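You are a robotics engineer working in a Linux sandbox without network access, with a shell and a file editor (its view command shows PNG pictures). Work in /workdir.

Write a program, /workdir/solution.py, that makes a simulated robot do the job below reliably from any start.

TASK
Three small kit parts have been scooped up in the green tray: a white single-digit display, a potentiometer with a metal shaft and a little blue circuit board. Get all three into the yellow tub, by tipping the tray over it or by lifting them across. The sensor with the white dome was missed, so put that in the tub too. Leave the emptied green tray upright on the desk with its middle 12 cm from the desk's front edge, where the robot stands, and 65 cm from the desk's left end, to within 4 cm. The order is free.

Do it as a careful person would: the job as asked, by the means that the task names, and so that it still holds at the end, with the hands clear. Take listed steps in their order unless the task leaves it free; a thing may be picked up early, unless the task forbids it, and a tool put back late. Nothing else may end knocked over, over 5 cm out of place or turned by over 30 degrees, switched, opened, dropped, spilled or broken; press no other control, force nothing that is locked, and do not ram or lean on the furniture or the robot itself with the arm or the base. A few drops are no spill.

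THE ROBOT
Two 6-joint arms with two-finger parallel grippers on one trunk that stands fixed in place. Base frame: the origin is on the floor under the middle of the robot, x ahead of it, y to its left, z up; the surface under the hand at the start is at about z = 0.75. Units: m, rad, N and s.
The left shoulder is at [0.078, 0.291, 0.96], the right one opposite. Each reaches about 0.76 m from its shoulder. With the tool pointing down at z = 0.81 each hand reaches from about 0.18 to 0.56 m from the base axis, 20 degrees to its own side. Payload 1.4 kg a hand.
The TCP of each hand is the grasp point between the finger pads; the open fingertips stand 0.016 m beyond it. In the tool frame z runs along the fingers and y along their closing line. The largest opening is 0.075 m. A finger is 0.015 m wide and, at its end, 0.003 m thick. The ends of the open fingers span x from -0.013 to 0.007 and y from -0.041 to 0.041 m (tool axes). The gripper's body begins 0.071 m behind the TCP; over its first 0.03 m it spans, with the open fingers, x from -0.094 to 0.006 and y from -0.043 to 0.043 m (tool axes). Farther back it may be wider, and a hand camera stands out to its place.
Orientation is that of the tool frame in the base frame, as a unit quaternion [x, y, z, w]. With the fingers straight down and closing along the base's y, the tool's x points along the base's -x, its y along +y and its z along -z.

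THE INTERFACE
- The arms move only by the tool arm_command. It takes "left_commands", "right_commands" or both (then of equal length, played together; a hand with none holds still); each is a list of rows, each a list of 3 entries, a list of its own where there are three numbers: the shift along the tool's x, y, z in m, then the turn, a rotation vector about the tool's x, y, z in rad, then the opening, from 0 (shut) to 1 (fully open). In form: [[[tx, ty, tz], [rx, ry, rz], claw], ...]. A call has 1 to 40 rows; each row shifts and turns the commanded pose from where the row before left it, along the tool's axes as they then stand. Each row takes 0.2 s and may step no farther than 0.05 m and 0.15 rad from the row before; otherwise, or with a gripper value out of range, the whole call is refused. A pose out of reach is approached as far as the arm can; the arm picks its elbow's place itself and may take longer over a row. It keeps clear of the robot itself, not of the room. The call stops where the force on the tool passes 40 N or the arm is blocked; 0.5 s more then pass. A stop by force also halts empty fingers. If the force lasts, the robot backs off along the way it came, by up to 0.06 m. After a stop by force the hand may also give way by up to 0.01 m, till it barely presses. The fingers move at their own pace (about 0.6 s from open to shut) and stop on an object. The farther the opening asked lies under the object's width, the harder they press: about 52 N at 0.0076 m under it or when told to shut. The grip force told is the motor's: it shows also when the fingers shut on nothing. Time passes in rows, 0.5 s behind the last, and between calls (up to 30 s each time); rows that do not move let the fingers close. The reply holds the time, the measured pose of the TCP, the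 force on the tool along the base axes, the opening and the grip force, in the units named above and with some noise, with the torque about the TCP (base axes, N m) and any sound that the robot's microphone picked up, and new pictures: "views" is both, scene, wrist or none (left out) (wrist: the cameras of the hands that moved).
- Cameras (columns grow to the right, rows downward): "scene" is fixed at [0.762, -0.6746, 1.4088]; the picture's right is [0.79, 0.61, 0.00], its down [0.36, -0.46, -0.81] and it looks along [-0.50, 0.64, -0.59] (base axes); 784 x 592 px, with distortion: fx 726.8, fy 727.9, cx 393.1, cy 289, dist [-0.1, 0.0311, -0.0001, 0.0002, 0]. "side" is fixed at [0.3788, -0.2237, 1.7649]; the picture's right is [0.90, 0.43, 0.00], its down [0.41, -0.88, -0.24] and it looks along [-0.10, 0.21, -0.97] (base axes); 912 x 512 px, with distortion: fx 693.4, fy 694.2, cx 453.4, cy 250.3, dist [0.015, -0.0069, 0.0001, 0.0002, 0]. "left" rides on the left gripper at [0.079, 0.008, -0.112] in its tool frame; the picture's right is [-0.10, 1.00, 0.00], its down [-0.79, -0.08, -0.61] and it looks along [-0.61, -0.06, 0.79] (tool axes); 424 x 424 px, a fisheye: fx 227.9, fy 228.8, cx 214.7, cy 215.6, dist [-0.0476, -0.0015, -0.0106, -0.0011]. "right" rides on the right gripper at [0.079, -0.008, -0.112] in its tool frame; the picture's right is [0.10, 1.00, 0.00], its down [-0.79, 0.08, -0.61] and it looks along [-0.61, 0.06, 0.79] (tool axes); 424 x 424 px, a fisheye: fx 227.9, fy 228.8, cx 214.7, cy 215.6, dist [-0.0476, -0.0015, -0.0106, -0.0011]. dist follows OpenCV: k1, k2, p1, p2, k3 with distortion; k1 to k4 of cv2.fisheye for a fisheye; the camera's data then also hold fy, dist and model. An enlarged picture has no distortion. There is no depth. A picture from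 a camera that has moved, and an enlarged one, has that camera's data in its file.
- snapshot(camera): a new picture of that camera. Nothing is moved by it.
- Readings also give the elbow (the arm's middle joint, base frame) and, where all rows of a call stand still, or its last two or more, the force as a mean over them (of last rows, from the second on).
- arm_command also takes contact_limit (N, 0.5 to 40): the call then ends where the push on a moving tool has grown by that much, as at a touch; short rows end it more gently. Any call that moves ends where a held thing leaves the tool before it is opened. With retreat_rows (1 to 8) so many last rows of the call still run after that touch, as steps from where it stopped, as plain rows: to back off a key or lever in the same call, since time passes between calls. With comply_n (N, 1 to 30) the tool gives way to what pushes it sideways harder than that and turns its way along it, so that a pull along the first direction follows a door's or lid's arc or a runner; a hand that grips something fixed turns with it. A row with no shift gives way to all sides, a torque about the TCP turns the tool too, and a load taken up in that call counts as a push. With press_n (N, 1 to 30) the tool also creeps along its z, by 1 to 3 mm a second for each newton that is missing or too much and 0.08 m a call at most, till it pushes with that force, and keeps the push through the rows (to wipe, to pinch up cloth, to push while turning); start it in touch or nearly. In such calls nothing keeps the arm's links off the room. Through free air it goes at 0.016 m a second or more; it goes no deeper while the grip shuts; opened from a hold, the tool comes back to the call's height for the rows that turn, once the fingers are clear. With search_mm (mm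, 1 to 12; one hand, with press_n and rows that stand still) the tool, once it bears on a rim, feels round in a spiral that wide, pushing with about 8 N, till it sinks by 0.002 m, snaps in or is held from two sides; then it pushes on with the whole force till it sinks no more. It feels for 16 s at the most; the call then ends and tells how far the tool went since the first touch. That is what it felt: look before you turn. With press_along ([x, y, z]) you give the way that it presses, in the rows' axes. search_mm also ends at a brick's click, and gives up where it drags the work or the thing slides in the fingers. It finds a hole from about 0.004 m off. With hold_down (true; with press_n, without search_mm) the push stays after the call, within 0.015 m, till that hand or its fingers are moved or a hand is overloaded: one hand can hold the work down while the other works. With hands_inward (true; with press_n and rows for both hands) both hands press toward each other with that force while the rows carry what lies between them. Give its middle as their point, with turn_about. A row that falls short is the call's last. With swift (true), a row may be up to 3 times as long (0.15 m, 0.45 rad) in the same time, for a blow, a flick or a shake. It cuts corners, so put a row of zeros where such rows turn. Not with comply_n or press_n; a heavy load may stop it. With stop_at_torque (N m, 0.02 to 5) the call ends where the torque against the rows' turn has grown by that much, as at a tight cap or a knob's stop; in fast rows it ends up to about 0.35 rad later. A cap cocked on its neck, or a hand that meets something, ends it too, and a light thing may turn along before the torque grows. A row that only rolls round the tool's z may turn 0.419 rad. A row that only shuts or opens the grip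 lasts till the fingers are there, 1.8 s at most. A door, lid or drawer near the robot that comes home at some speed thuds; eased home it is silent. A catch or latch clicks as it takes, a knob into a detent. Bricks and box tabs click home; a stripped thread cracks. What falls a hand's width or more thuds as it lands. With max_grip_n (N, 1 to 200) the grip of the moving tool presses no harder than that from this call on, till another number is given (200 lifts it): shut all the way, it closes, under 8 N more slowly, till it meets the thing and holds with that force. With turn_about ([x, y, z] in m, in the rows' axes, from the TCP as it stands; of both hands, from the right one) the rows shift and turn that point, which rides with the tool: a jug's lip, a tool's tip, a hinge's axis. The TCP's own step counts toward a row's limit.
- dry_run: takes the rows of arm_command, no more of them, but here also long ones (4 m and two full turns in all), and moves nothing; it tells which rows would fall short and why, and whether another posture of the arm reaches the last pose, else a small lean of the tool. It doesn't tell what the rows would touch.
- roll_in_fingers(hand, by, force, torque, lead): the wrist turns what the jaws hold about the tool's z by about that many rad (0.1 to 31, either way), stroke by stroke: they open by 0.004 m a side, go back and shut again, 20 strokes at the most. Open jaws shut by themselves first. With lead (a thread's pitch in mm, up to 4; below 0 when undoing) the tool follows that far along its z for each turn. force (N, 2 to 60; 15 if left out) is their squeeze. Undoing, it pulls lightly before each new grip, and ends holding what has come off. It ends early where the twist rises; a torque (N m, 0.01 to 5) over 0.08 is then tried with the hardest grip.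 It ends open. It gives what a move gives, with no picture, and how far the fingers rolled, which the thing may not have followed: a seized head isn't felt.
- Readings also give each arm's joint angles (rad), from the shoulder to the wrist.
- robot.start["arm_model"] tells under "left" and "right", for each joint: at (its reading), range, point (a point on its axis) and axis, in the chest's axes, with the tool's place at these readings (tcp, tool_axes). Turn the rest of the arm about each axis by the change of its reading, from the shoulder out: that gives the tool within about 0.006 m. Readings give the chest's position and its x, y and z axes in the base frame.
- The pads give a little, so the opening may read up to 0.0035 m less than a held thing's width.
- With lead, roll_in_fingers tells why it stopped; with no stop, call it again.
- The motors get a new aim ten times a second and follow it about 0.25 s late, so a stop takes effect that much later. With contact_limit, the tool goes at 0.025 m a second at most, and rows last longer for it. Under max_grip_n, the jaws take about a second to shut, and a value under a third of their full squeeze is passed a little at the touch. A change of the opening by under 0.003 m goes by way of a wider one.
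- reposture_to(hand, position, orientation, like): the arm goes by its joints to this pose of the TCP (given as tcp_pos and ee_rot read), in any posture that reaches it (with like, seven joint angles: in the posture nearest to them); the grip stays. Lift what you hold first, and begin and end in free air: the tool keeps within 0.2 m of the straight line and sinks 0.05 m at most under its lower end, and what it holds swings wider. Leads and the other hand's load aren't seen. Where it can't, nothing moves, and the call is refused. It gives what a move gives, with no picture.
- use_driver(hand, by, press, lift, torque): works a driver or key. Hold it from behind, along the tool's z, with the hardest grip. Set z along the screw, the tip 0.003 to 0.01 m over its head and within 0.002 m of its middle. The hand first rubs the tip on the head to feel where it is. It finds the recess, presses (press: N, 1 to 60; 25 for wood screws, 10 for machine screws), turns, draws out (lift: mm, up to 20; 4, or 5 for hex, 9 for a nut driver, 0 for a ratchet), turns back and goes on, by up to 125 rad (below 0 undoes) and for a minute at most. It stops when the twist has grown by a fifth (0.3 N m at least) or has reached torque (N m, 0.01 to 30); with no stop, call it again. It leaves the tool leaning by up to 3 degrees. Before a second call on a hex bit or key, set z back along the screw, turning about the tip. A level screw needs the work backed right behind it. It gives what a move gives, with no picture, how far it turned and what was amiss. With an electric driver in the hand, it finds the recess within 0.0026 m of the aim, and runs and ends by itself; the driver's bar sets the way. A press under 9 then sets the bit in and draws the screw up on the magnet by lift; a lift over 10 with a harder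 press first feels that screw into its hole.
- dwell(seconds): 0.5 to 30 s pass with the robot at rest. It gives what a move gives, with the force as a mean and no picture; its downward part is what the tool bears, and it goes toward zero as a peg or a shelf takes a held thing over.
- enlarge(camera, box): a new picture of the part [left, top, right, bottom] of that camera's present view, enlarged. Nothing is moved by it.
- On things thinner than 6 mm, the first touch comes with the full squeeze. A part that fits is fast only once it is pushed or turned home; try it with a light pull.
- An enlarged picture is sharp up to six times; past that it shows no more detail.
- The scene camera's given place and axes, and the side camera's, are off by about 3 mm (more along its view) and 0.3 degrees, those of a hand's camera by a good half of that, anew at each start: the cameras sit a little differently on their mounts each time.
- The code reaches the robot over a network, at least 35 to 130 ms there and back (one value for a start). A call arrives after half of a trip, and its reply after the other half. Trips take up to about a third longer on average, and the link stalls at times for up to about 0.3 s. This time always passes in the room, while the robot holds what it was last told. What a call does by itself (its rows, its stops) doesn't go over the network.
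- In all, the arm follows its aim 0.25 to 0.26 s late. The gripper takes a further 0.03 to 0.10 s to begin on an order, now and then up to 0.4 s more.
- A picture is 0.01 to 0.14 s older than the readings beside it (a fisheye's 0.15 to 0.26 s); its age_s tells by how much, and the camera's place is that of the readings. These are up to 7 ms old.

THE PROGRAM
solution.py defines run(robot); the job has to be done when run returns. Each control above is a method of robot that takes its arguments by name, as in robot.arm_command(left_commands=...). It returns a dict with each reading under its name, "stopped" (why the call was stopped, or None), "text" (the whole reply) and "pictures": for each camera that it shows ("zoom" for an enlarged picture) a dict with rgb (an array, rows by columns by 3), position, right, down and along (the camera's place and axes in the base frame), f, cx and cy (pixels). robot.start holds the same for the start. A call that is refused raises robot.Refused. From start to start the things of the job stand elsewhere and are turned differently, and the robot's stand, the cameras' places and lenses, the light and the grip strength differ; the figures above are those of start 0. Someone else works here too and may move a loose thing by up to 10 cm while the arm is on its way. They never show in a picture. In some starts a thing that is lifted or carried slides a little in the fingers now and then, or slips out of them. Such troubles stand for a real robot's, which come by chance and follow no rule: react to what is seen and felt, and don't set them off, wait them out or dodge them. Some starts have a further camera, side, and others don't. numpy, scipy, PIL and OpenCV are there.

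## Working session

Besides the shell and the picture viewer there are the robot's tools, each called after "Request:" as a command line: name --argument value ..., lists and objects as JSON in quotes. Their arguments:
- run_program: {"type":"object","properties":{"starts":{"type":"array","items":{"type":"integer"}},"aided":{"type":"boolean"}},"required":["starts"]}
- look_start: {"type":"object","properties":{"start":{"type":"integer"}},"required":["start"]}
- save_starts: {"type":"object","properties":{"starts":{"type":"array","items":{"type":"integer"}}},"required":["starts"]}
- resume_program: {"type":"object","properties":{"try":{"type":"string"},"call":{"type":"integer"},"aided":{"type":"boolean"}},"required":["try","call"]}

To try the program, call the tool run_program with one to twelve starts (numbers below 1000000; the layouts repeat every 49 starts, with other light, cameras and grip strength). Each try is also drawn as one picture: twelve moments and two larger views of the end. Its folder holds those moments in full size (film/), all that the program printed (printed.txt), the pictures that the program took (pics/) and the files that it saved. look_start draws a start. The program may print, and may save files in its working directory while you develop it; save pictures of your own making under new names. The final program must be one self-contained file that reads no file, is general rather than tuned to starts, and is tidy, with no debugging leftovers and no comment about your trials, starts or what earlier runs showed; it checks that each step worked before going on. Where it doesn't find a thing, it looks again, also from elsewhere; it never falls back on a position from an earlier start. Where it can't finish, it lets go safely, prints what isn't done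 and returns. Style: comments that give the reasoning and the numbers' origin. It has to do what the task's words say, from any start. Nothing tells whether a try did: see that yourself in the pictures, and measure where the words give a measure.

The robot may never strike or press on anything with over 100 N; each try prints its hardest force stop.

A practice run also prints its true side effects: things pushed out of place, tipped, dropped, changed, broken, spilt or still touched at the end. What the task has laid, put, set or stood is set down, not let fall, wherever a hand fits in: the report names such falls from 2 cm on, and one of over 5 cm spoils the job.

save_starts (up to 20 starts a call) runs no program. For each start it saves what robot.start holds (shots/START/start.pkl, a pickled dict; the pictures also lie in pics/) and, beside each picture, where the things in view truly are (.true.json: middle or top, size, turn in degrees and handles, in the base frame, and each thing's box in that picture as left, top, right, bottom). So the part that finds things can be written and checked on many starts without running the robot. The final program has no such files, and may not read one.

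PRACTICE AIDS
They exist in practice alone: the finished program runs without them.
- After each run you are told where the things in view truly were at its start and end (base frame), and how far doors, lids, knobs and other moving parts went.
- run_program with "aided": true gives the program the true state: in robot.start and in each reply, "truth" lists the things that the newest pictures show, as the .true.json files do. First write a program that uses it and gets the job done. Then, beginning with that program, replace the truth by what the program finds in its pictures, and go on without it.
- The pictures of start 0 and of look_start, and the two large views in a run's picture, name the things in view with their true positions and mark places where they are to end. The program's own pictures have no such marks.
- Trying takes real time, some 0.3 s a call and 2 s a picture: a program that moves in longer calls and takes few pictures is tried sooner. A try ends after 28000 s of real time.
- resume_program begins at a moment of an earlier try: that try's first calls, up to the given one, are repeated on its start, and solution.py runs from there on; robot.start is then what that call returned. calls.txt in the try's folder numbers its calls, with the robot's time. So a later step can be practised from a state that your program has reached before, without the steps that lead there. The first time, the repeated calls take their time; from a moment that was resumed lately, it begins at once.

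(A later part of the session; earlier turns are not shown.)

```bash
cd /workdir; cat src/a_geom.py src/b_arm.py
```

```text
from collections import Counter, namedtuple
from contextlib import suppress
from copy import copy
from functools import cached_property, partial

import cv2
import numpy as np
from scipy import ndimage
from scipy.optimize import least_squares
from scipy.spatial import cKDTree
from scipy.spatial.transform import Rotation

DESK = 0.75
UP = np.array([0.0, 0.0, 1.0])


# ---------------------------------------------------------------- geometry

def rot(vector):
    """Rotation matrix (or a stack of them) from a rotation vector."""
    return Rotation.from_rotvec(vector).as_matrix()


def rotvec(matrix):
    return Rotation.from_matrix(matrix).as_rotvec()


def heading(angle):
    """Level unit vector (or a stack of them) at this angle from the base's x."""
    return np.stack([np.cos(angle), np.sin(angle), np.zeros_like(angle)], -1)


def wrap(angle, period=2 * np.pi):
    return (angle + period / 2) % period - period / 2


def dot(a, b):
    return np.sum(a * b, -1)


def unit(vectors):
    return vectors / (np.linalg.norm(vectors, axis=-1, keepdims=True) + 1e-12)


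def degrees(first, last, step):
    return np.radians(np.arange(first, last + 0.01, step))


def climb(score, start, spread, rounds=5, count=300):
    """The best place for a score that has no usable slope: sample round the start, then
    ever more closely round the best tenth. `spread` has one direction in each row."""
    random = np.random.default_rng(0)
    middle, scatter = np.asarray(start, float), spread.T @ spread
    for _ in range(rounds):
        trials = np.vstack([middle, random.multivariate_normal(middle, scatter, count)])
        values = score(trials)
        best = trials[np.argsort(-values)[:count // 10]]
        middle, scatter = best[:count // 30].mean(0), np.cov(best.T) + 0.05 * scatter
    return best[0], values.max()


def grid(*axes):
    """All combinations of the given values, one flat array for each axis."""
    return [values.ravel() for values in np.meshgrid(*axes, indexing='ij')]


def tool_axes(yaw, tilt=0.0, roll=0.0):
    """The tool pointing down, leant by `tilt` so that its tips point toward the
    heading `yaw`, then rolled about its fingers. With no roll the closing line is
    level and the camera trails behind the heading."""
    angles = np.stack(np.broadcast_arrays(yaw, np.pi - np.asarray(tilt), roll), -1)
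    return Rotation.from_euler('ZYZ', angles).as_matrix()


def box_distance(offsets, half):
    """Distance from a rectangle or a box round the origin, negative within it."""
    beyond = abs(offsets) - half
    return np.linalg.norm(np.maximum(beyond, 0), axis=-1) + np.minimum(beyond.max(-1), 0)


def extruded(level, above):
    """Distance from an upright solid, given that from its outline and that over its top."""
    return (np.hypot(np.maximum(level, 0), np.maximum(above, 0))
            + np.minimum(np.maximum(level, above), 0))


def robot_distance(points):
    """Distance from the beam across the robot's front and from the shoulders on it, as
    pictures of the robot show them."""
    beam = box_distance(points - [0.05, 0.0, 0.83], [0.12, 0.425, 0.03])
    level = np.hypot(points[..., 0] - 0.06, abs(points[..., 1]) - 0.3) - 0.052
    return np.minimum(beam, extruded(level, points[..., 2] - 1.12))


def past_beam(eye, points):
    """Whether the lines of sight to points on the desk pass the beam by 1 cm."""
    rays = (eye - points) / (eye - points)[..., 2:]
    return np.all([robot_distance(points + rays * (z - points[..., 2:])) > 0.01
                   for z in (0.80, 0.83, 0.86)], 0)


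class View:
    """A picture together with the model of the camera that took it."""

    def __init__(self, picture):
        self.rgb = picture['rgb']
        self.position = np.array(picture['position'], float)
        u, _, vt = np.linalg.svd([picture['right'], picture['down'], picture['along']])
        self.axes = u @ vt
        self.focal = np.array([picture['f'], picture.get('fy', picture['f'])])
        self.centre = np.array([picture['cx'], picture['cy']])
        self.fisheye = picture.get('model') == 'fisheye'
        k = list(picture.get('dist', np.zeros(5)))
        # The tangential terms (0.0002 at most) move no pixel by more than 0.2.
        radial = k[:4] if self.fisheye else [k[0], k[1], k[4]]
        self.lens = np.poly1d(radial[::-1] + [1.0])
        self.size = np.array(self.rgb.shape[1::-1])
        self.hand = np.zeros(self.rgb.shape[:2], np.float32)

    def project(self, points):
        """Pixels of base-frame points; far outside the picture for unseen ones."""
        local = (np.asarray(points) - self.position) @ self.axes.T
        sideways = np.hypot(local[..., 0], local[..., 1]) + 1e-12
        angle = np.arctan2(sideways, local[..., 2])
        radius = angle if self.fisheye else np.tan(np.minimum(angle, 1.4))
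        scale = radius * self.lens(radius ** 2) / sideways
        pixels = self.centre + self.focal * local[..., :2] * scale[..., None]
        # The fisheye's image circle ends near 1.03 rad from its axis.
        return np.where((angle < (1.03 if self.fisheye else 1.4))[..., None], pixels, -1e4)

    def rays(self, pixels):
        flat = (np.asarray(pixels, float) - self.centre) / self.focal
        bent = np.linalg.norm(flat, axis=-1, keepdims=True) + 1e-12
        radius = bent
        for _ in range(8):
            radius = bent / self.lens(radius ** 2)
        angle = radius if self.fisheye else np.arctan(radius)
        return np.concatenate([flat / bent * np.sin(angle), np.cos(angle)], -1) @ self.axes

    def on_plane(self, pixels, z):
        """Where the pixels' rays meet the level plane at height z."""
        rays = self.rays(pixels)
        return self.position + rays * (z - self.position[2]) / np.minimum(rays[..., 2:], -0.02)

    def shows(self, points):
        """Whether points are in the picture, behind neither the hand nor the beam."""
        return (self.sample(self.hand, points, outside=1.0) < 0.1) & past_beam(self.position, points)

    def sample(self, image, points, outside=0.0):
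        """Values of an image of this view's size where the points appear in it."""
        pixels = self.project(points)
        return ndimage.map_coordinates(image, [pixels[..., 1], pixels[..., 0]], np.float32,
                                       order=1, cval=outside)

    def box_around(self, point, radius):
        """The part of the picture that holds a ball of this radius."""
        ball = point + radius * np.vstack([self.axes, -self.axes])
        pixels = self.project(ball[self.project(ball)[:, 0] > -1e3])
        if len(pixels) < 3:
            return None
        low = np.clip(pixels.min(0), 0, self.size).astype(int)
        high = np.clip(pixels.max(0), 0, self.size).astype(int)
        return [*low.tolist(), *high.tolist()] if min(high - low) >= 12 else None

    def move(self, turn, shift, pivot):
        """Turn the camera about a pivot and shift it, to correct its given place."""
        self.position = pivot + turn @ (self.position - pivot) + shift
        self.axes = self.axes @ turn.T

    @cached_property
    def colours(self):
        return Colours(self.rgb)


def take_picture(robot, camera, box=None):
    if box:
        return View(robot.enlarge(camera=camera, box=box)['pictures']['zoom'])
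    return View(robot.snapshot(camera=camera)['pictures'][camera])


class Colours:
    """A picture's colours as logarithmic ratios, which shade leaves almost alone."""

    def __init__(self, rgb):
        # The small offset keeps the grain of black pixels from counting as colour.
        self.rgb = cv2.GaussianBlur(rgb, (0, 0), 0.8).astype(np.float32) + 2
        red, green, blue = np.moveaxis(self.rgb, -1, 0)
        self.light = self.rgb.max(-1)
        self.shade = np.log(self.rgb.mean(-1) + 6)
        self.red, self.blue = np.log(red / green), np.log(blue / green)
        # (red, blue) is near (-0.3, -0.4) on the tray, (0.4, -1 or less) on the tub,
        # (0.3, -0.4) on wood and (0.05, -0.1) on grey things, each give or take 0.1.
        # The limits lie between these.
        lit = self.light > 14
        self.green = lit & (self.red < -0.12) & (self.blue < -0.18)
        self.yellow = lit & (self.red > 0.15) & (self.blue < -0.72)
        self.wood = lit & (self.red > 0.17) & (self.blue < -0.2) & ~self.yellow
        self.grey = (abs(self.red - 0.04) < 0.12) & (abs(self.blue + 0.08) < 0.2)


class Chart:
    """A level grid of square cells on which pictures are laid out as a plan."""

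    def __init__(self, middle, half, cell):
        self.cell = cell
        self.corner = np.asarray(middle)[:2] - half
        counts = np.round(2 * np.broadcast_to(half, 2) / cell).astype(int) + 1
        self.xy = self.corner + cell * np.moveaxis(np.indices(counts), 0, -1)

    def at(self, z):
        return np.concatenate([self.xy, np.full_like(self.xy[..., :1], z)], -1)

    def index(self, points):
        return (np.asarray(points)[..., :2] - self.corner) / self.cell

    def read(self, plan, points, outside=0.0):
        return ndimage.map_coordinates(plan, np.moveaxis(self.index(points), -1, 0), np.float32,
                                       order=1, cval=outside)

    def disc(self, radius):
        size = 2 * int(round(radius / self.cell)) + 1
        return cv2.getStructuringElement(cv2.MORPH_ELLIPSE, (size, size))

    def grow(self, mask, radius):
        """A mask widened by `radius`, or narrowed if that is negative."""
        change = cv2.dilate if radius > 0 else cv2.erode
        return change(mask.astype(np.uint8), self.disc(abs(radius))) > 0

    def depth(self, mask):
        """How far each cell lies within the mask."""
        return self.cell * cv2.distanceTransform(mask.astype(np.uint8), cv2.DIST_L2, 5)

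    def peaks(self, plan, apart, count):
        """The highest local maxima, as (value, place)."""
        top = (plan == cv2.dilate(plan, self.disc(apart / 2))) & (plan > 0)
        found = []
        for value, place in sorted(zip(plan[top], self.xy[top]), key=lambda peak: -peak[0]):
            if all(np.linalg.norm(place - other) > apart for _, other in found):
                found.append((value, place))
            if len(found) == count:
                break
        return found


# All of the desk that either hand can reach, with a margin.
WORKSPACE = Chart((0.48, -0.05), np.array([0.40, 0.75]), 0.003)
from a_geom import *


# ---------------------------------------------------------------- arms

# A finger's outline, measured from pictures of it: along the tool's z, where its slanted
# edge lies in x and how thick it is. Its straight edge runs along x = 0.006.
STATIONS = [-0.060, -0.050, -0.035, 0.0, 0.0145]
SLANTED_EDGE = [-0.095, -0.090, -0.055, -0.018, -0.006]
THICKNESS = [0.025, 0.021, 0.017, 0.006, 0.003]


class Trouble(Exception):
    """A step did not work; the job looks again and tries anew."""


class Chain:
    """One arm's kinematics in closed form, from the model that the robot gives.

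    The joints are a swivel, three parallel ones (shoulder, elbow, wrist pitch), the
    wrist's yaw and the tool's roll; the third of the seven readings never changes.
    """

    JOINTS = [0, 1, 3, 4, 5, 6]
    # Near a straight elbow the force reckoned from the motors is unsound and can stop the
    # arm in free air, so the elbow always keeps some bend.
    LEAST_BEND = 0.20

    def __init__(self, model, chest):
        self.at = np.array(model['at'])[self.JOINTS]
        self.low, self.high = np.array(model['range'])[self.JOINTS].T
        self.points = np.array(model['point'])[self.JOINTS] + chest
        self.axes = np.array(model['axis'])[self.JOINTS]
        self.axes /= np.linalg.norm(self.axes, axis=1, keepdims=True)
        self.tcp = np.array(model['tcp']) + chest
        self.tool = Rotation.from_matrix(np.transpose(model['tool_axes'])).as_matrix()
        self.base, self.shoulder, elbow, pitch, yaw, roll = self.points
        along = self.tool[:, 2]
        wrist = roll + along * dot(yaw - roll, along)
        self.wrist_to_tcp = (self.tcp - wrist) @ self.tool
        self.upper, self.fore, self.neck = np.linalg.norm(
            [elbow - self.shoulder, pitch - elbow, wrist - pitch], axis=1)
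        self.zero = self._angles(self.tcp, self.tool)
        side = np.cross(UP, heading(self.zero[0]))
        natural = [UP, side, side, side, np.cross(wrist - pitch, side), along]
        self.signs = np.sign(dot(self.axes, np.array(natural)))
        self.low[2] = self.at[2] - self.zero[2] + self.LEAST_BEND

    def _angles(self, place, axes, least_bend=0.0):
        wrist = place - axes @ self.wrist_to_tcp - self.base
        swivel = np.arctan2(wrist[..., 1], wrist[..., 0])
        outward, along = heading(swivel), axes[..., 2]
        side = np.cross(UP, outward)
        pitch = np.arctan2(dot(along, outward), along[..., 2]) % (2 * np.pi)
        neck = outward * np.sin(pitch)[..., None] + UP * np.cos(pitch)[..., None]
        joint, shoulder = wrist - self.neck * neck, self.shoulder - self.base
        out = dot(joint, outward) - np.hypot(*shoulder[:2])
        up = joint[..., 2] - shoulder[2]
        squares, product = self.upper ** 2 + self.fore ** 2, 2 * self.upper * self.fore
        out = np.minimum(out, np.sqrt(abs(squares + product * np.cos(least_bend) - up ** 2)))
        bend = np.arccos(np.clip((out ** 2 + up ** 2 - squares) / product, -1, 1))
        lean = np.arctan2(out, up) - np.arctan2(self.fore * np.sin(bend),
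                                                self.upper + self.fore * np.cos(bend))
        across = np.cross(side, neck)
        yaw = np.arcsin(np.clip(dot(along, side), -1, 1))
        roll = np.arctan2(dot(np.cross(across, axes[..., 0]), along), dot(across, axes[..., 0]))
        return np.stack([swivel, lean, bend, pitch - lean - bend, yaw, roll], -1)

    def inverse(self, place, axes, error):
        """Readings for tool poses, if the joints truly stand `error` beyond them. A pose
        that is too far away keeps its height and is drawn in toward the shoulder."""
        angles = self._angles(place, axes, self.LEAST_BEND + 0.02 + error[2])
        middle = (self.low + self.high) / 2
        return middle + wrap(self.at + self.signs * (angles - self.zero) - error - middle)

    def forward(self, joints):
        place, axes = self.tcp, self.tool
        for index in reversed(range(6)):
            turn = rot(np.multiply.outer(joints[..., index] - self.at[index], self.axes[index]))
            place = self.points[index] + dot(turn, (place - self.points[index])[..., None, :])
            axes = turn @ axes
        return place, axes


class Arm:
    """Moves one hand in true coordinates, in spite of friction and of wrong readings."""

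    FULL_OPENING = 0.075
    # Friction holds each joint this far (rad) behind its aim, as aims and readings show.
    FRICTION = np.array([0.003, 0.011, 0.005, 0.005, 0.0045, 0.0045])
    # The readings err by an offset in each joint and a shift of the whole arm. These are
    # the likely sizes, which make up the 2 to 6 degrees that a hand is said to be off.
    LIKELY_ERROR = np.r_[np.radians([1.2, 1.2, 1.2, 3.5, 3.5, 4.0]), 0.010, 0.010, 0.010]
    # A fingertip's outline as its camera sees it: tool axes, y from the face of the pad.
    TIP_OUTLINE = np.array([(-19.1, 0, -1.4), (-5.6, 0, 14.2), (5.7, 0, 14.1),
                            (5.9, 2.4, 14.6), (4.6, 6.4, -1.4)]) / 1000

    def __init__(self, robot, side):
        self.robot, self.side = robot, side
        self.outward = 1 if side == 'left' else -1
        self.reading = robot.start
        self.chain = Chain(robot.start['arm_model'][side], robot.start['chest position'])
        self.error, self.sightings = np.zeros(9), []
        self.aim = self.joints
        self.bias, self.sense = np.zeros(6), np.zeros(6)
        self.opening = self.width
        self.eye = View(robot.start['pictures'][side])
        place, axes = self.read_pose
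        self.eye.move(axes.T, -place, place)
        self.eye_error = np.zeros(3)

    @property
    def read_pose(self):
        return (np.array(self.reading[f'{self.side}_tcp_pos']),
                Rotation.from_quat(self.reading[f'{self.side}_ee_rot']).as_matrix())

    @property
    def joints(self):
        return np.array(self.reading[f'{self.side}_joint angles'])[Chain.JOINTS]

    @property
    def width(self):
        return self.reading[f'{self.side}_width']

    @property
    def pose(self):
        """Where the tool truly is, as far as the error has been learnt."""
        place, axes = self.read_pose
        turn, shift = self._correction(self.joints, self.error)
        return place + shift, turn @ axes

    def bearing(self, point):
        return np.arctan2(point[1] - self.chain.base[1], point[0] - self.chain.base[0])

    def span(self, point):
        return np.linalg.norm((point - self.chain.base)[:2])

    def _correction(self, joints, error):
        (read_place, place), (read_axes, axes) = self.chain.forward(
            np.array([joints, joints + error[:6]]))
        return axes @ read_axes.T, place + error[6:] - read_place

    def learn(self, turn, shift, doubt):
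        """Take in that the tool truly lies turned and shifted by this much from `pose`."""
        known_turn, known_shift = self._correction(self.joints, self.error)
        self.sightings.append((self.joints, turn @ known_turn, known_shift + shift, doubt))

        def misfit(error):
            parts = [error / self.LIKELY_ERROR]
            for joints, seen_turn, seen_shift, sigma in self.sightings:
                model_turn, model_shift = self._correction(joints, error)
                parts.append(np.r_[rotvec(model_turn @ seen_turn.T),
                                   model_shift - seen_shift] / sigma)
            return np.concatenate(parts)

        self.error = least_squares(misfit, self.error, x_scale=self.LIKELY_ERROR, max_nfev=4).x

    def solve(self, place, axes, spare=0.09):
        """Joint readings for true poses, and whether each joint has `spare` rad left."""
        joints = self.chain.inverse(place - self.error[6:], axes, self.error[:6])
        room = np.minimum(joints - self.chain.low, self.chain.high - joints).min(-1)
        return np.clip(joints, self.chain.low, self.chain.high), room > spare

    def poses(self, joints):
        place, axes = self.chain.forward(joints + self.error[:6])
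        return place + self.error[6:], axes

    def _send(self, aims, **options):
        """Command these joint angles, one row each."""
        aims = np.clip(aims, self.chain.low + 0.01, self.chain.high - 0.01)
        for first in range(0, len(aims), 40):
            places, axes = self.chain.forward(np.vstack([self.aim, aims[first:first + 40]]))
            rows = [[((places[k + 1] - places[k]) @ axes[k]).tolist(),
                     rotvec(axes[k].T @ axes[k + 1]).tolist(),
                     min(self.opening / self.FULL_OPENING, 1.0)] for k in range(len(places) - 1)]
            self.reading = self.robot.arm_command(**{f'{self.side}_commands': rows}, **options)
            self.aim = aims[first + len(rows) - 1]
            fell_short = any('out of reach' in key for key in self.reading)
            if self.reading['stopped'] or fell_short:
                # The robot has dropped the rest of its aim, so start afresh from the reading.
                self.aim, self.bias, self.sense = self.joints, np.zeros(6), np.zeros(6)
                break
        if self.reading['stopped']:
            raise Trouble(f"the {self.side} arm was stopped: {self.reading['stopped']}")

    def follow(self, path, speed=0.18):
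        """Go along a path of joint angles, gently at both ends, leading each joint by
        its friction. `speed` is the top speed in m/s; 1 rad of turning counts as 0.3 m."""
        places, axes = self.chain.forward(path)
        turns = np.linalg.norm(rotvec(np.swapaxes(axes[:-1], 1, 2) @ axes[1:]), axis=1)
        steps = np.maximum(np.linalg.norm(np.diff(places, axis=0), axis=1), 0.3 * turns)
        covered = np.r_[0, np.cumsum(steps + 1e-9)]
        marks = [0.0]
        while marks[-1] < covered[-1]:
            to_end = min(marks[-1], covered[-1] - marks[-1])
            marks.append(marks[-1] + min(0.2 * speed, 0.003 + 0.6 * to_end))
        targets = np.stack([np.interp(marks, covered, column) for column in path.T], -1)
        aims = [self.aim]
        for change, target in zip(np.diff(targets, axis=0), targets[1:]):
            self.sense = np.clip(self.sense + change / 0.002, -1, 1)
            aims += self._steps(aims[-1], target + self.bias + self.sense * self.FRICTION)
        self._send(aims[1:])

    def _steps(self, first, last):
        """Rows from one aim to the next, within a row's limits of 0.05 m and 0.15 rad."""
        places, axes = self.chain.forward(np.array([first, last]))
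        size = max(np.linalg.norm(places[1] - places[0]) / 0.045,
                   np.linalg.norm(rotvec(axes[0].T @ axes[1])) / 0.135)
        return list(np.linspace(first, last, int(size) + 2)[1:])

    def way(self, first, last):
        """Joint angles from one posture to another. The tool goes evenly in height, span
        and bearing, which keeps it off its own shoulder; where some of that is out of
        reach, the joints go evenly instead."""
        places, axes = self.poses(np.array([first, last]))
        swing = UP * (self.bearing(places[1]) - self.bearing(places[0]))
        near, far = places[0] - self.chain.base, (places[1] - self.chain.base) @ rot(swing)
        turn = rotvec(axes[0].T @ rot(-swing) @ axes[1])
        length = max(np.linalg.norm(places[1] - places[0]), 0.3 * abs(last - first).max())
        shares = np.linspace(0, 1, int(length / 0.006) + 3)[:, None]
        swings = rot(shares * swing)
        path, reached = self.solve(self.chain.base + dot(swings, (near + shares * (far - near))[:, None]),
                                   swings @ axes[0] @ rot(shares * turn), spare=0.0)
        if reached[1:-1].all() and abs(np.diff(path, axis=0)).max() < 0.25:
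            return path
        return first + shares * (last - first)

    def glide(self, place, axes, speed=0.06):
        self.follow(self.way(self.joints, self.solve(place, axes)[0]), speed)

    def settle(self, place, axes, within=0.0015, tries=4):
        """Work off what friction and sag have left; tells how far off the tool still is."""
        target = self.solve(place, axes)[0]
        for _ in range(tries):
            if np.linalg.norm(self.pose[0] - place) < within:
                break
            missing = target - self.joints
            # A joint that must turn back first has to cross its band of friction.
            sense = np.where(abs(missing) > 0.0015, 0.7 * np.sign(missing), self.sense)
            sense = np.where(sense * self.sense > 0, self.sense, sense)
            self.bias = np.clip(self.bias + 0.7 * missing * (sense == self.sense), -0.03, 0.03)
            self.sense = sense
            self._send(self._steps(self.aim, target + self.bias + sense * self.FRICTION))
        return np.linalg.norm(self.pose[0] - place)

    def fingers(self, opening, **options):
        """Open or shut; five rows of 0.2 s cover the jaws' delay and their travel."""
        self.opening = opening
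        # A thing that shifts between the closing jaws stops the call, but not the jaws.
        for _ in range(3):
            with suppress(Trouble):
                self._send([self.aim] * 5, **options)
                break
        return self.width

    def camera(self, place, axes):
        """The hand camera's model for a pose of the tool."""
        view = copy(self.eye)
        view.move(axes, place, np.zeros(3))
        return view

    def look(self, point=None, radius=None):
        """A picture from the hand: the whole view, or enlarged round a point."""
        # A picture is up to 0.26 s old, so the arm first rests for longer than that.
        self.reading = self.robot.dwell(seconds=0.5)
        box = None if point is None else self.camera(*self.pose).box_around(point, radius)
        view = take_picture(self.robot, self.side, box)
        turn, shift = self._correction(self.joints, self.error)
        view.move(turn, shift + self.pose[1] @ self.eye_error, self.read_pose[0])
        view.hand = self._shadow(view)
        return view

    def _shadow(self, view):
        """The pixels in which the hand itself shows, with 2 mm to spare."""
        place, axes = self.pose
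        rays = view.rays(np.moveaxis(np.indices(view.size[::-1] // 2)[::-1], 0, -1) * 2) @ axes
        eye = (view.position - place) @ axes
        hand = rays[..., 2] < 0.05
        for z in np.linspace(-0.1, 0.016, 40):
            x, y, _ = np.moveaxis(eye + rays * (z - eye[2]) / np.maximum(rays[..., 2:], 0.05), -1, 0)
            if z < STATIONS[0]:
                hand |= (x < 0.016) & (abs(y) < 0.055)
            else:
                hand |= ((x < 0.008) & (x > np.interp(z, STATIONS, SLANTED_EDGE) - 0.002)
                         & (abs(y) > self.width / 2 - 0.002)
                         & (abs(y) < self.width / 2 + np.interp(z, STATIONS, THICKNESS) + 0.002))
        return cv2.resize(np.float32(hand), view.size)

    def check_eye(self):
        """The camera sits up to 5 mm off its given place on the hand. Where the open
        fingertips show in its picture tells by how much."""
        place, axes = self.pose
        view = self.look(place + 0.012 * axes[:, 2], 0.048)
        view.move(axes.T, -place, place)
        light = ndimage.gaussian_filter(np.log(view.rgb.mean(-1) + 8), 0.5)
        shares = np.linspace(0.04, 0.96, 12)[:, None, None]
        edges = np.diff(self.TIP_OUTLINE, axis=0)
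        points = (self.TIP_OUTLINE[:-1] + shares * edges + [0, self.width / 2, 0]).reshape(-1, 3)
        points, edges = (np.vstack([one, one * [1, -1, 1]])
                         for one in (points, np.tile(edges, (len(shares), 1))))
        normals = np.cross(edges, points - view.position)
        normals /= np.linalg.norm(normals, axis=1, keepdims=True)
        # Along the line of sight a shift shows less, so the steps are longer that way.
        sight = points.mean(0) - view.position
        sight /= np.linalg.norm(sight)
        directions = np.array([np.cross([0, 1, 0], sight), [0, 1, 0], 2 * sight])
        shift = np.zeros(3)
        for step, count in ((0.0008, 7), (0.0002, 4)):
            steps = step * np.arange(-count, count + 1)
            shifts = shift + np.stack(grid(steps, steps, steps[2:-2]), -1) @ directions
            inside, outside = (view.sample(light, points - shifts[:, None] + side * normals)
                               for side in (-0.0005, 0.0005))
            contrast = np.tanh(2 * abs(inside - outside)).mean(1)
            shift = shifts[contrast.argmax()]
        if contrast.max() > 0.45:
            self.eye_error = self.eye_error + shift
            self.eye.position = view.position + shift
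        return contrast.max() > 0.45
```

```bash
cd /workdir; cat src/d_plan.py
```

```text
from b_arm import *
from c_desk import *
from c_sensor import *


# ---------------------------------------------------------------- keeping clear

PAD = np.array([-0.002, 0.0, 0.009])


def hand_shape(side):
    """Points on a shut hand in tool axes, each with the share of the half opening by which
    it moves along y and the room that it should have."""
    points = []
    for z in np.r_[0.0145:-0.026:-0.004, -0.030:-0.061:-0.0075]:
        edge, thickness = np.interp(z, STATIONS, SLANTED_EDGE), np.interp(z, STATIONS, THICKNESS)
        for x in np.linspace(edge, 0.006, int((0.006 - edge) / 0.009) + 2):
            points += [(x, finger * y, z, finger) for finger in (1, -1) for y in (0, thickness)]
    # Nothing else may stand between the fingers either.
    points += [(x, 0, 0.0145, share) for x in (-0.005, 0.005) for share in np.linspace(-0.75, 0.75, 7)]
    x, y, z = grid(np.linspace(-0.094, 0.006, 8), np.linspace(-0.043, 0.043, 6), [-0.065, -0.1])
    points += list(zip(x, y, z, 0 * x))
    # The camera is a cube of 20 mm on a rod, 8 mm to the hand's own side.
    points += [(x, 0, -0.117, 0) for x in np.arange(0.02, 0.08, 0.01)]
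    points += [(0.087 + 0.014 * np.cos(angle), 0.008 * side + y, -0.122 + 0.014 * np.sin(angle), 0)
               for angle in np.arange(8) * np.pi / 4 for y in (-0.01, 0.01)]
    points = np.array(points)
    # A wrong angle counts for more the farther a point is from the fingertips.
    room = np.interp(np.linalg.norm(points[:, :3] - PAD, axis=1), [0.0, 0.06], [0.004, 0.007])
    return points[:, :3], points[:, 3], room


HANDS = {'left': hand_shape(1), 'right': hand_shape(-1)}


def tips_below(axes, opening):
    """How far the lowest corner of the fingertips lies under the TCP."""
    up = axes[..., 2, :]
    return (0.006 * abs(up[..., 0]) + (opening / 2 + 0.003) * abs(up[..., 1])
            - 0.0145 * up[..., 2])


def crowding(arm, obstacles, places, axes, openings, load=None):
    """For each pose, how much room (m) the hand and its load lack."""
    shape, shares, room = HANDS[arm.side]
    shape = np.tile(shape, (len(places), 1, 1))
    shape[..., 1] += np.multiply.outer(np.broadcast_to(openings, len(places)) / 2, shares)
    if load is not None:
        shape = np.concatenate([shape, np.tile(load, (len(places), 1, 1))], 1)
        room = np.r_[room, np.full(len(load), 0.006)]
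    points, as_read = (at[:, None] + shape @ np.swapaxes(turned, 1, 2) for at, turned in (
        (places, axes), arm.chain.forward(arm.solve(places, axes)[0])))
    # Going by its own readings, the robot will not bring a hand within 10 to 14 mm of itself.
    gap = np.minimum(robot_distance(as_read) - 0.008, points[..., 2] - DESK + 0.002)
    low = points[..., 2] < DESK + TUB.height + 0.015
    for obstacle in obstacles:
        gap[low] = np.minimum(gap[low], obstacle.distance(points[low]))
    lack = np.maximum(room - gap, 0)
    # The sum tells a wall that cuts through the hand from one that only grazes it.
    return lack.max(1) + 0.03 * lack.sum(1)


def cheapest(costs, usable, extra):
    """The usable candidate with the least sum of its cost and a dearer `extra` cost,
    as (index, sum). Candidates that cannot win any more are not worked out."""
    order = np.flatnonzero(usable)[np.argsort(costs[usable])]
    best, least = None, np.inf
    for first in range(0, min(len(order), 6000), 150):
        batch = order[first:first + 150]
        if costs[batch[0]] >= least:
            break
        totals = costs[batch] + extra(batch)
        if totals.min() < least:
            best, least = batch[totals.argmin()], totals.min()
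    return best, least


def travel(arm, obstacles, place, axes, load=None, speed=0.18, lifts=(0, 0.03, 0.06, 0.1, 0.16)):
    """Go to a pose by the lowest way that has room."""
    start = arm.poses(arm.joints)
    best, least = None, np.inf
    for lift in lifts:
        height = min(start[0][2], place[2]) + lift
        stops = [arm.joints]
        stops += [arm.solve(np.r_[at[:2], height], turned)[0]
                  for at, turned in (start, (place, axes)) if at[2] < height]
        stops.append(arm.solve(place, axes)[0])
        path = np.vstack([arm.way(first, last) for first, last in zip(stops, stops[1:])])
        lack = crowding(arm, obstacles, *arm.poses(path), max(arm.width, arm.opening), load)
        excess = lack.max() - max(lack[0], lack[-1])
        if excess < least:
            best, least = path, excess
        if excess < 0.0005:
            break
    if least > 0.012:
        raise Trouble(f'the {arm.side} hand has no clear way')
    arm.follow(best, speed)
    if np.linalg.norm(arm.pose[0] - arm.poses(best[-1])[0]) > 0.03:
        raise Trouble(f'the {arm.side} hand did not get where it was sent')


# ---------------------------------------------------------------- choosing poses

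# Costs have no unit: 1 is a slight drawback, such as a millimetre of missing room.
Plan = namedtuple('Plan', 'cost place axes opening')
NO_PLAN = Plan(np.inf, None, None, None)
HOVER = 0.04
# A load is lifted this far: 2 cm clear of the tub, the highest thing near.
CARRY = TUB.height + 0.02


def shunned(axes, shun):
    """The cost of trying again along closing lines that have failed."""
    return sum(3 * (abs(axes[..., 1] @ failed) > np.cos(np.radians(12))) for failed in shun)


def plan_look(arm, obstacles, point, distance):
    """A pose from which the camera looks steeply down on a point, past the fingers."""
    yaw, tilt, aside, ahead = grid(degrees(-90, 90, 10), degrees(-21, 72, 3),
                                   [0.04, 0.02, 0.0, -0.02], distance + np.array([0, 0.03, 0.07]))
    axes = tool_axes(arm.bearing(point) + yaw, tilt)
    target = np.stack([aside, 0 * aside, ahead], -1)
    places = point - dot(axes, target[:, None])
    sight = dot(axes, (target - arm.eye.position)[:, None])
    slant = np.arccos(-sight[:, 2] / np.linalg.norm(sight, axis=1))
    around = point + 0.04 * heading(degrees(0, 345, 15))
    hidden = 1 - past_beam((point - sight)[:, None], around).mean(1)
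    costs = (10 * abs(slant - 0.2) + 8 * abs(yaw) + abs(tilt) + 50 * (0.04 - aside)
             + 20 * (ahead - distance) + 50 * hidden)
    usable = arm.solve(places, axes)[1] & (places[:, 2] > DESK + 0.075)
    best, cost = cheapest(costs, usable, lambda k: 1000 * crowding(
        arm, obstacles, places[k] - 0.015 * UP, axes[k], arm.FULL_OPENING))
    return NO_PLAN if best is None else Plan(cost, places[best], axes[best], arm.FULL_OPENING)


def plan_lookout(arm, front, points):
    """A high pose over the desk's front edge from which the camera sees two points."""
    bearing, span, height, turn, tilt = grid(degrees(-30, 80, 10), np.linspace(0.2, 0.55, 8),
                                             np.linspace(1.05, 1.2, 4), degrees(-45, 45, 15),
                                             degrees(-20, 20, 10))
    axes = tool_axes(front.inward + turn, tilt)
    places = arm.chain.base * [1, 1, 0] + span[:, None] * heading(bearing) + height[:, None] * UP
    sights = (points - places[:, None]) @ axes - arm.eye.position
    ahead, aside, down = np.moveaxis(sights * [-1, 1, 1], -1, 0)
    behind_fingers = (ahead > 0.45 * down) & (abs(aside) < 0.4 * down)
    near_border = np.maximum(np.arccos(unit(sights) @ arm.eye.axes[2]) - 0.8, 0)
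    # High up and as far from one point as from the other, a wrong place matters least.
    costs = (10 * abs(np.diff(np.log(dot(sights, sights)))[:, 0]) - 10 * height + abs(tilt) + abs(turn)
             + 10 * abs((places - front.point) @ heading(front.inward) - 0.15)
             + (5 * behind_fingers + 30 * near_border).sum(1))
    best = np.where(arm.solve(places, axes, spare=0.2)[1], costs, np.inf).argmin()
    # Shut, the fingers hide the least.
    return Plan(costs[best], places[best], axes[best], 0.004)


def plan_grasp(arm, obstacles, thing, shun=(), like=None):
    """A pinch across a small thing: if possible not along a closing line in `shun`, and
    with the tool's axes much `like` the given ones."""
    middle = thing.core
    yaw, tilt, roll = grid(degrees(-105, 105, 7.5), np.r_[degrees(0, 42, 3), degrees(44, 64, 1)],
                           degrees(-40, 40, 5))
    axes = tool_axes(arm.bearing(middle) + yaw, tilt, roll)
    near = arm.solve(middle - axes @ (PAD + [0, 0, 0.008]), axes)[1]
    # The play on either side covers the errors of sight and of aim.
    pose, ahead, play = grid(np.flatnonzero(near), np.linspace(-0.008, 0.004, 7), [0.007, 0.005])
    low, high = (edge((thing.cloud - middle) @ axes[..., 1].T, 0)[pose] for edge in (np.min, np.max))
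    yaw, tilt, axes = yaw[pose], tilt[pose], axes[pose]
    closing, width = axes[..., 1], high - low
    openings = np.minimum(width + 2 * play, arm.FULL_OPENING)
    forward = unit(np.cross(closing, UP))
    upward = np.cross(forward, closing)
    places = middle + closing * (low + high)[:, None] / 2 + forward * ahead[:, None] - axes @ PAD
    sunk = thing.floor + 0.002 + tips_below(axes, openings) - places[:, 2]
    places += upward * (sunk / upward[:, 2])[:, None]
    # Pads that do not reach some way past the thing's middle squeeze it out.
    cores = middle + np.linspace(-1, 1, 5)[:, None, None] * thing.slack
    x, _, z = np.einsum('kni,nij->jkn', cores - places, axes)
    cover = np.min([STATIONS[-1] - z, 0.006 - x, 0.75 * (x - np.interp(z, STATIONS, SLANTED_EDGE))], 0).max(0)
    slope = np.degrees(abs(np.arcsin(closing[:, 2])))
    askew = np.degrees(abs(wrap(np.arctan2(closing[:, 1], closing[:, 0]) - thing.yaw, np.pi / 2)))
    # Pads hold best on flat sides and with a level closing line; the less they reach past
    # a thing, the less they can meet; at 15 degrees of lean their wedge stands upright.
    costs = (250 * (width - width[slope < 3].min(initial=1)) + 0.12 * askew + 0.2 * slope
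             + 1e6 * np.maximum(0.0055 - cover, 0) ** 2 + 1000 * (0.007 - play) + 150 * (ahead + 0.008)
             + 3 * abs(tilt - np.radians(15)) + 0.7 * abs(yaw))
    costs += shunned(axes, shun)
    if like is not None:
        costs += 15 * np.linalg.norm(axes - like, axis=(1, 2))
    best, cost = cheapest(costs, arm.solve(places, axes, spare=0.04)[1], lambda k: 1000 * crowding(
        arm, obstacles, places[k], axes[k], openings[k]))
    return NO_PLAN if best is None else Plan(cost, places[best], axes[best], openings[best])


def plan_release(arm, obstacles, tub, load, opening, taken=(), shun=()):
    """A pose that holds the load (points in tool axes) just over the tub's floor, away
    from the spots that are `taken` and, if possible, from the closing lines in `shun`."""
    # Where things lie already, the load stays a little higher, so as not to press on them.
    yaw, tilt, along, across, gap = grid(degrees(-105, 105, 7.5), degrees(-15, 50, 5),
                                         np.linspace(-0.02, 0.02, 9), np.linspace(-0.01, 0.01, 5),
                                         [0.013, 0.017] if taken else [0.007, 0.015])
    costs = 3 * abs(tilt - np.radians(15)) + 0.7 * abs(yaw) + 300 * (gap - gap.min())
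    yaw = yaw + arm.bearing(tub.middle)
    axes = tool_axes(yaw, tilt)
    spots = tub.middle + heading(yaw) * along[:, None] + axes[..., 1] * across[:, None]
    places = spots - axes @ load.mean(0)
    below = np.maximum(-(axes[:, 2] @ load.T).min(1), tips_below(axes, opening))
    places[:, 2] = DESK + WALL + gap + below
    for spot in taken or [tub.middle]:
        costs += 100 * np.maximum(0.025 - np.linalg.norm(spots - spot, axis=1), 0)
    costs += shunned(axes, shun)
    usable = arm.solve(places, axes)[1] & arm.solve(places + CARRY * UP, axes)[1]
    # The fingers are made wider than they are, to keep them well off the walls.
    best, cost = cheapest(costs, usable, lambda k: 1000 * crowding(
        arm, obstacles, places[k], axes[k], opening + 0.004, load))
    return NO_PLAN if best is None else Plan(cost, places[best], axes[best], opening)


def plan_shift(arm, obstacles, contents, tray, goal):
    """Where to pinch a wall of the tray and where to set it down, as two plans."""
    opening = 0.020
    wall, slide, flip, tilt, turn, goal_x, goal_y = grid(
        np.arange(4), [-0.025, 0.0, 0.025], [0, np.pi], degrees(0, 54, 3), degrees(-30, 30, 15),
        [-0.012, 0.0, 0.012], [-0.012, 0.0, 0.012])
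    normal = tray.yaw + wall * np.pi / 2
    yaw = normal + np.pi / 2 + flip
    grips = (heading(normal) * (tray.half[wall % 2] - WALL / 2)[:, None]
             + heading(normal + np.pi / 2) * slide[:, None])
    axes, end_axes = tool_axes(yaw, tilt), tool_axes(yaw + turn, tilt)
    places = tray.middle + grips - axes @ PAD
    # The tips go 15 mm down the 22 mm of the wall's inside.
    places[:, 2] = tray.middle[2] - 0.015 + tips_below(axes, opening)
    goals = np.stack([goal[0] + goal_x, goal[1] + goal_y, 0 * turn + tray.middle[2]], -1)
    ends = goals + dot(rot(turn[:, None] * UP), (places - tray.middle)[:, None])
    costs = (3 * abs(tilt - np.radians(15)) + 4 * abs(turn) + 60 * abs(slide) + (wall % 2 == 0)
             + 150 * np.hypot(goal_x, goal_y) + 0.7 * abs(wrap(yaw - arm.bearing(tray.middle))))
    usable = np.all([arm.solve(at + lift * UP, turned)[1] for lift in (0, HOVER)
                     for at, turned in ((places, axes), (ends, end_axes))], 0)
    rim = tray.rim()[0] - tray.middle

    def lack(k):
        outline = goals[k, None] + rim @ np.swapaxes(rot(turn[k, None] * UP), 1, 2) - 0.015 * UP
        gap = np.min([obstacle.distance(outline).min(1) for obstacle in obstacles], 0)
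        return (1000 * crowding(arm, obstacles + contents, places[k], axes[k], opening)
                + 1000 * crowding(arm, obstacles, ends[k], end_axes[k], opening)
                + 300 * np.maximum(0.02 - gap, 0))

    best, cost = cheapest(costs, usable, lack)
    if best is None:
        return NO_PLAN, NO_PLAN
    return (Plan(cost, places[best], axes[best], opening),
            Plan(cost, ends[best], end_axes[best], opening))
```

```bash
cd /workdir; sed -n 1,300p src/f_job.py
```

```text
from d_plan import *


# ---------------------------------------------------------------- knowing the room

class Bench:
    """The two arms, and what their pictures and the fixed cameras have shown."""

    def __init__(self, robot):
        self.robot = robot
        self.arms = [Arm(robot, 'left'), Arm(robot, 'right')]
        pictures = robot.start['pictures']
        # The camera that looks down most steeply comes first.
        self.cameras = sorted(set(pictures) - {'left', 'right'}, key=lambda name: pictures[name]['along'][2])
        self.fixed, self.bins, self.ground = {}, {}, Ground()
        self.unseen = False

    def clutter(self, around=None):
        cells = WORKSPACE.at(DESK)
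        free = np.zeros(cells.shape[:2], bool)
        for known in self.bins.values():
            free |= known.outside(cells) < 0.008
        if around is not None:
            # The fingers have to go down to the mat round a thing that is to be taken.
            free |= np.linalg.norm((cells - around.middle)[..., :2], axis=-1) < 0.035
        return self.ground.heaps(free)

    def obstacles(self, around=None):
        return [*self.clutter(around), *self.bins.values()]

    def park(self, arm):
        """Beside its own shoulder a hand is clear of the other arm and of the cameras."""
        bearing = arm.outward * np.radians(50)
        place = arm.chain.base * [1, 1, 0] + 0.25 * heading(bearing) + 0.96 * UP
        at, axes = arm.pose
        if arm.span(at) < 0.22 and at[2] > 0.85:
            # Folded so tightly, the hand would sweep its camera through the shoulder.
            arm.glide(at + 0.08 * heading(arm.bearing(at)) + 0.04 * UP, axes, speed=0.12)
        if np.linalg.norm(at - place) > 0.03:
            travel(arm, self.obstacles(), place, tool_axes(bearing, np.radians(20)))

    def use(self, arm):
        """Give one arm the room, and learn its errors if they are not known yet."""
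        for other in self.arms:
            if other is not arm:
                self.park(other)
        if not arm.sightings:
            self.park(arm)
            arm.fingers(arm.FULL_OPENING)
            arm.check_eye()
            for kind in sorted((TUB, TRAY), key=lambda kind: kind not in self.bins):
                self.inspect(arm, kind)
                self.ground.add(arm.look())
        return arm

    def look_from_above(self, arm, point, distance=0.09):
        plan = plan_look(arm, self.obstacles(), point, distance)
        if plan.place is None:
            raise Trouble(f'the {arm.side} hand cannot get over what it is to look at')
        if arm.opening:
            arm.opening = plan.opening
        travel(arm, self.obstacles(), plan.place, plan.axes)

    def enlarge(self, name, point, radius):
        return take_picture(self.robot, name, self.fixed[name].box_around(point, radius))

    def sweep(self, arm):
        """Whole pictures from a hand that goes over its side of the desk and the middle."""
        for x, y in ((0.28, -0.15), (0.28, 0.15), (0.46, 0.3), (0.46, 0.0)):
            self.look_from_above(arm, np.array([x, arm.outward * y, DESK]), 0.2)
            yield arm.look()

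    def vantages(self):
        """Whole pictures from ever more places, each with its camera's name and the means
        to enlarge it."""
        self.survey()
        for name, view in self.fixed.items():
            yield name, view, partial(self.enlarge, name)
        for arm in reversed(self.arms):
            for view in self.sweep(self.use(arm)):
                yield arm.side, view, arm.look

    def survey(self):
        """With the arms out of the way, find tray and tub from the fixed cameras."""
        for arm in self.arms:
            self.park(arm)
        self.fixed = {name: take_picture(self.robot, name) for name in self.cameras}
        for kind in (TRAY, TUB):
            best = 0.3
            for name, view in self.fixed.items():
                guess = find_bin(view, kind)
                if guess:
                    zoom = self.enlarge(name, guess.middle, kind.length / 2 + 0.04)
                    turn, shift, share = fit_rim(zoom, guess, level=True)
                    if share > best:
                        best, self.bins[kind] = share, Bin(kind, guess.middle + shift, guess.yaw + turn[2])
                if best > 0.7:
                    break

    def search(self, arm, kind):
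        """Find a bin that is not where it was, or that the fixed cameras did not show."""
        def views():
            yield arm.look()
            yield from (take_picture(self.robot, name) for name in self.cameras)
            yield from self.sweep(arm)

        found = next(filter(None, (find_bin(view, kind) for view in views())), None)
        if not found:
            raise Trouble(f'the {kind.name} is out of sight')
        self.bins[kind] = found

    def inspect(self, arm, kind):
        """Look closely at a bin, learning both its place and the arm's error. Gives the
        picture, with its camera set exactly to the bin."""
        for attempt in range(4):
            if attempt or kind not in self.bins:
                self.search(arm, kind)
            known = self.bins[kind]
            self.look_from_above(arm, known.middle)
            view = arm.look(known.middle, kind.length / 2 + 0.04)
            guess = find_bin(view, kind)
            turned, shift, share = fit_rim(view, guess, level=False) if guess else (0, 0, 0)
            if share > 0.5:
                break
        else:
            raise Trouble(f'the {kind.name} was not seen from close by')
        middle, axes = guess.middle + shift, rot(turned) @ guess.axes
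        yaw = np.arctan2(axes[1, 0], axes[0, 0])
        twist = wrap(known.yaw - yaw, kind.period)
        # A difference within the arm's likely error is put down to the arm, a larger one
        # to the bin having been moved. Its height and its level rim hold either way.
        slack = 1.0 if arm.sightings else 3.0
        unmoved = (not known.rough and np.linalg.norm(middle - known.middle) < 0.014 * slack
                   and abs(twist) < np.radians(4) * slack)
        true = Bin(kind, known.middle, yaw + twist) if unmoved else Bin(kind, middle, yaw)
        place, tool = arm.pose
        righting = true.axes @ axes.T
        doubt = np.array([0.008, 0.008, 0.02, 0.004, 0.004, 0.001]) * (1 if share > 0.75 else 3)
        if not unmoved:
            doubt[2:5] = 1.0
        arm.learn(righting, true.middle + righting @ (place - middle) - place, doubt)
        change = arm.pose[1] @ tool.T
        long_side = change @ axes[:, 0]
        found = Bin(kind, arm.pose[0] + change @ (middle - place), np.arctan2(long_side[1], long_side[0]))
        view.move(found.axes @ axes.T, found.middle - middle, middle)
        self.bins[kind] = found
        return view

    def glance(self, arm, kind):
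        """A bin as it shows from where the hand is, or None."""
        known = self.bins[kind]
        view = arm.look(known.middle, kind.length / 2 + 0.04)
        # Fingers and beam hide much of the rim, so a fifth has to do at the known place.
        for guess, enough in ((known, 0.2), (find_bin(view, kind), 0.4)):
            turned, shift, share = fit_rim(view, guess, level=True) if guess else (0, 0, 0)
            if share > enough:
                return Bin(kind, guess.middle + shift, guess.yaw + turned[2])
        return None

    def confirm(self, arm, kind, plan):
        """Check that a bin has not been moved while the hand came. Gives the plan, moved
        along by what small difference there is, or None if the bin needs a new look."""
        known, found = self.bins[kind], self.glance(arm, kind)
        # If that new look has just been had, the rim cannot be seen from here at all.
        hidden, self.unseen = self.unseen, not found
        if not found:
            return plan if hidden else None
        self.bins[kind] = found
        twist = wrap(found.yaw - known.yaw, kind.period)
        if np.linalg.norm(found.middle - known.middle) + kind.length / 2 * abs(twist) > 0.012:
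            return None
        turn = rot(twist * UP)
        return plan._replace(place=found.middle + turn @ (plan.place - known.middle), axes=turn @ plan.axes)

    def lookout(self, arm, front, expected):
        """A picture from between the tray and where the desk's end is expected. Its camera
        is turned until the tray shows in its known place, so the hand's own tilt drops out."""
        tray = self.bins[TRAY]
        far = front.point + 0.08 * heading(front.inward) + expected * heading(front.inward + np.pi / 2)
        plan = plan_lookout(arm, front, np.array([tray.middle, far]))
        arm.opening = plan.opening
        travel(arm, self.obstacles(), plan.place, plan.axes)
        view = arm.look()
        seen = find_bin(view, TRAY)
        if not seen:
            return None
        turn = np.cross(*unit(np.array([seen.middle, tray.middle]) - view.position))
        view.move(rot(turn), np.zeros(3), view.position)
        return view if np.linalg.norm(turn) < np.radians(3) else None


# ---------------------------------------------------------------- the job

FROM_FRONT, FROM_LEFT, PARTS = 0.12, 0.65, 3
# Shut jaws that read less than this hold none of the small things.
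EMPTY = 0.003
# What a hand has taken: its points in tool axes and the grasp that took it.
Load = namedtuple('Load', 'arm points grasp is_sensor')


def apart(places, others):
    return [place for place in places if all(np.linalg.norm(place - other) > 0.02 for other in others)]


class Job(Bench):
    def __init__(self, robot):
        super().__init__(robot)
        self.goal = self.sensor = self.parts = self.carrier = None
        self.load = self.let_go = self.last_touch = None
        self.parts_done, self.sensor_done, self.sensor_touched = 0, False, False
        self.filled, self.spots, self.shun = 0.0, [], []
        self.not_sensor, self.not_stray = [], []
        self.before = {}
        self.shaken, self.checked, self.tries = False, False, Counter()

    def begin(self):
        self.survey()
        for view in self.fixed.values():
            self.ground.add(view)
            self.ground.add_box(view)
        self.before = self.fixed

    # The tray

    def find_goal(self):
        """Measure the tray's goal from the desk's edges; two pictures must agree on the end."""
        arm = self.use(self.arms[0])

        def front_in(views):
            # Chance lines, such as the side of a thing on the desk, are under 0.25 m long.
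            edges = [find_front(view, self.bins[TRAY]) for view in views]
            return max((edge for edge in edges if edge.length > 0.3),
                       key=lambda edge: edge.length, default=None)

        front, goals = front_in(self.fixed.values()), []
        for expected in FROM_LEFT + np.array([0.05, -0.1, 0.2, -0.25, 0.0]):
            square_on = Edge(0.0, np.r_[self.bins[TRAY].middle[:2] - [0.2, 0], DESK], 0.0)
            view = self.lookout(arm, front or square_on, expected)
            front = front or (view and front_in([view]))
            end = view and front and find_end(view, front)
            if not end:
                self.inspect(arm, TRAY)
                continue
            goal = (front.point + FROM_FRONT * heading(front.inward)
                    + (end - FROM_LEFT) * heading(front.inward + np.pi / 2))
            for other in goals:
                if np.linalg.norm(goal - other) < 0.025:
                    self.goal = (goal + other) / 2
                    return
            goals.append(goal)
        raise Trouble("the desk's edges were not seen")

    def tray_off(self):
        return np.linalg.norm((self.bins[TRAY].middle - self.goal)[:2])

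    def hover(self, arm, plan, obstacles):
        arm.opening = plan.opening
        travel(arm, obstacles, plan.place + HOVER * UP, plan.axes)

    def approach(self, arm, plan, back):
        """Come in two stages, so that the hand is in line before it is among things. Tells
        how far short it stayed; over 7 mm, it has met something."""
        arm.glide(plan.place + back, plan.axes)
        arm.settle(plan.place + back, plan.axes, within=0.0015, tries=3)
        arm.glide(plan.place, plan.axes, speed=0.03)
        return arm.settle(plan.place, plan.axes, tries=2)

    def shift_tray(self):
        """Pinch a wall and carry the tray to its goal, just clear of the desk."""
        def plans(arm):
            return plan_shift(arm, [*self.clutter(), self.bins[TUB]], self.parts or [],
                              self.bins[TRAY], self.goal)

        arm = self.use(min(self.arms, key=lambda arm: plans(arm)[0].cost + 8 * arm.span(self.goal)))
        self.parts = parts_in_tray(self.inspect(arm, TRAY), self.bins[TRAY])
        pinch, end = plans(arm)
        if pinch.place is None:
            raise Trouble('the tray is out of reach')
        self.hover(arm, pinch, self.obstacles())
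        pinch, tray = self.confirm(arm, TRAY, pinch), self.bins[TRAY]
        if not pinch:
            return
        if self.approach(arm, pinch, -0.02 * pinch.axes[:, 2]) > 0.007:
            raise Trouble("the fingers did not get over the tray's wall")
        if not 0.0004 < arm.fingers(0.0, max_grip_n=35) < 0.005:
            raise Trouble("the fingers do not hold the tray's wall")
        self.ground.bare |= tray.outside(WORKSPACE.at(DESK)) < 0
        rim = tray.rim()[0][::3]
        load = (np.vstack([rim, rim - 0.016 * UP]) - pinch.place) @ pinch.axes
        arm.glide(pinch.place + 0.008 * UP, pinch.axes, speed=0.03)
        travel(arm, [self.clutter()[1], self.bins[TUB]], end.place + 0.008 * UP, end.axes, load, speed=0.07)
        arm.glide(end.place, end.axes, speed=0.03)
        arm.settle(end.place, end.axes, within=0.003, tries=2)
        turn = end.axes @ pinch.axes.T
        self.bins[TRAY] = Bin(TRAY, end.place + turn @ (tray.middle - pinch.place),
                              tray.yaw + rotvec(turn)[2], rough=True)
        arm.fingers(pinch.opening)
        arm.glide(end.place + HOVER * UP, end.axes)
        self.parts = parts_in_tray(self.inspect(arm, TRAY), self.bins[TRAY])
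```

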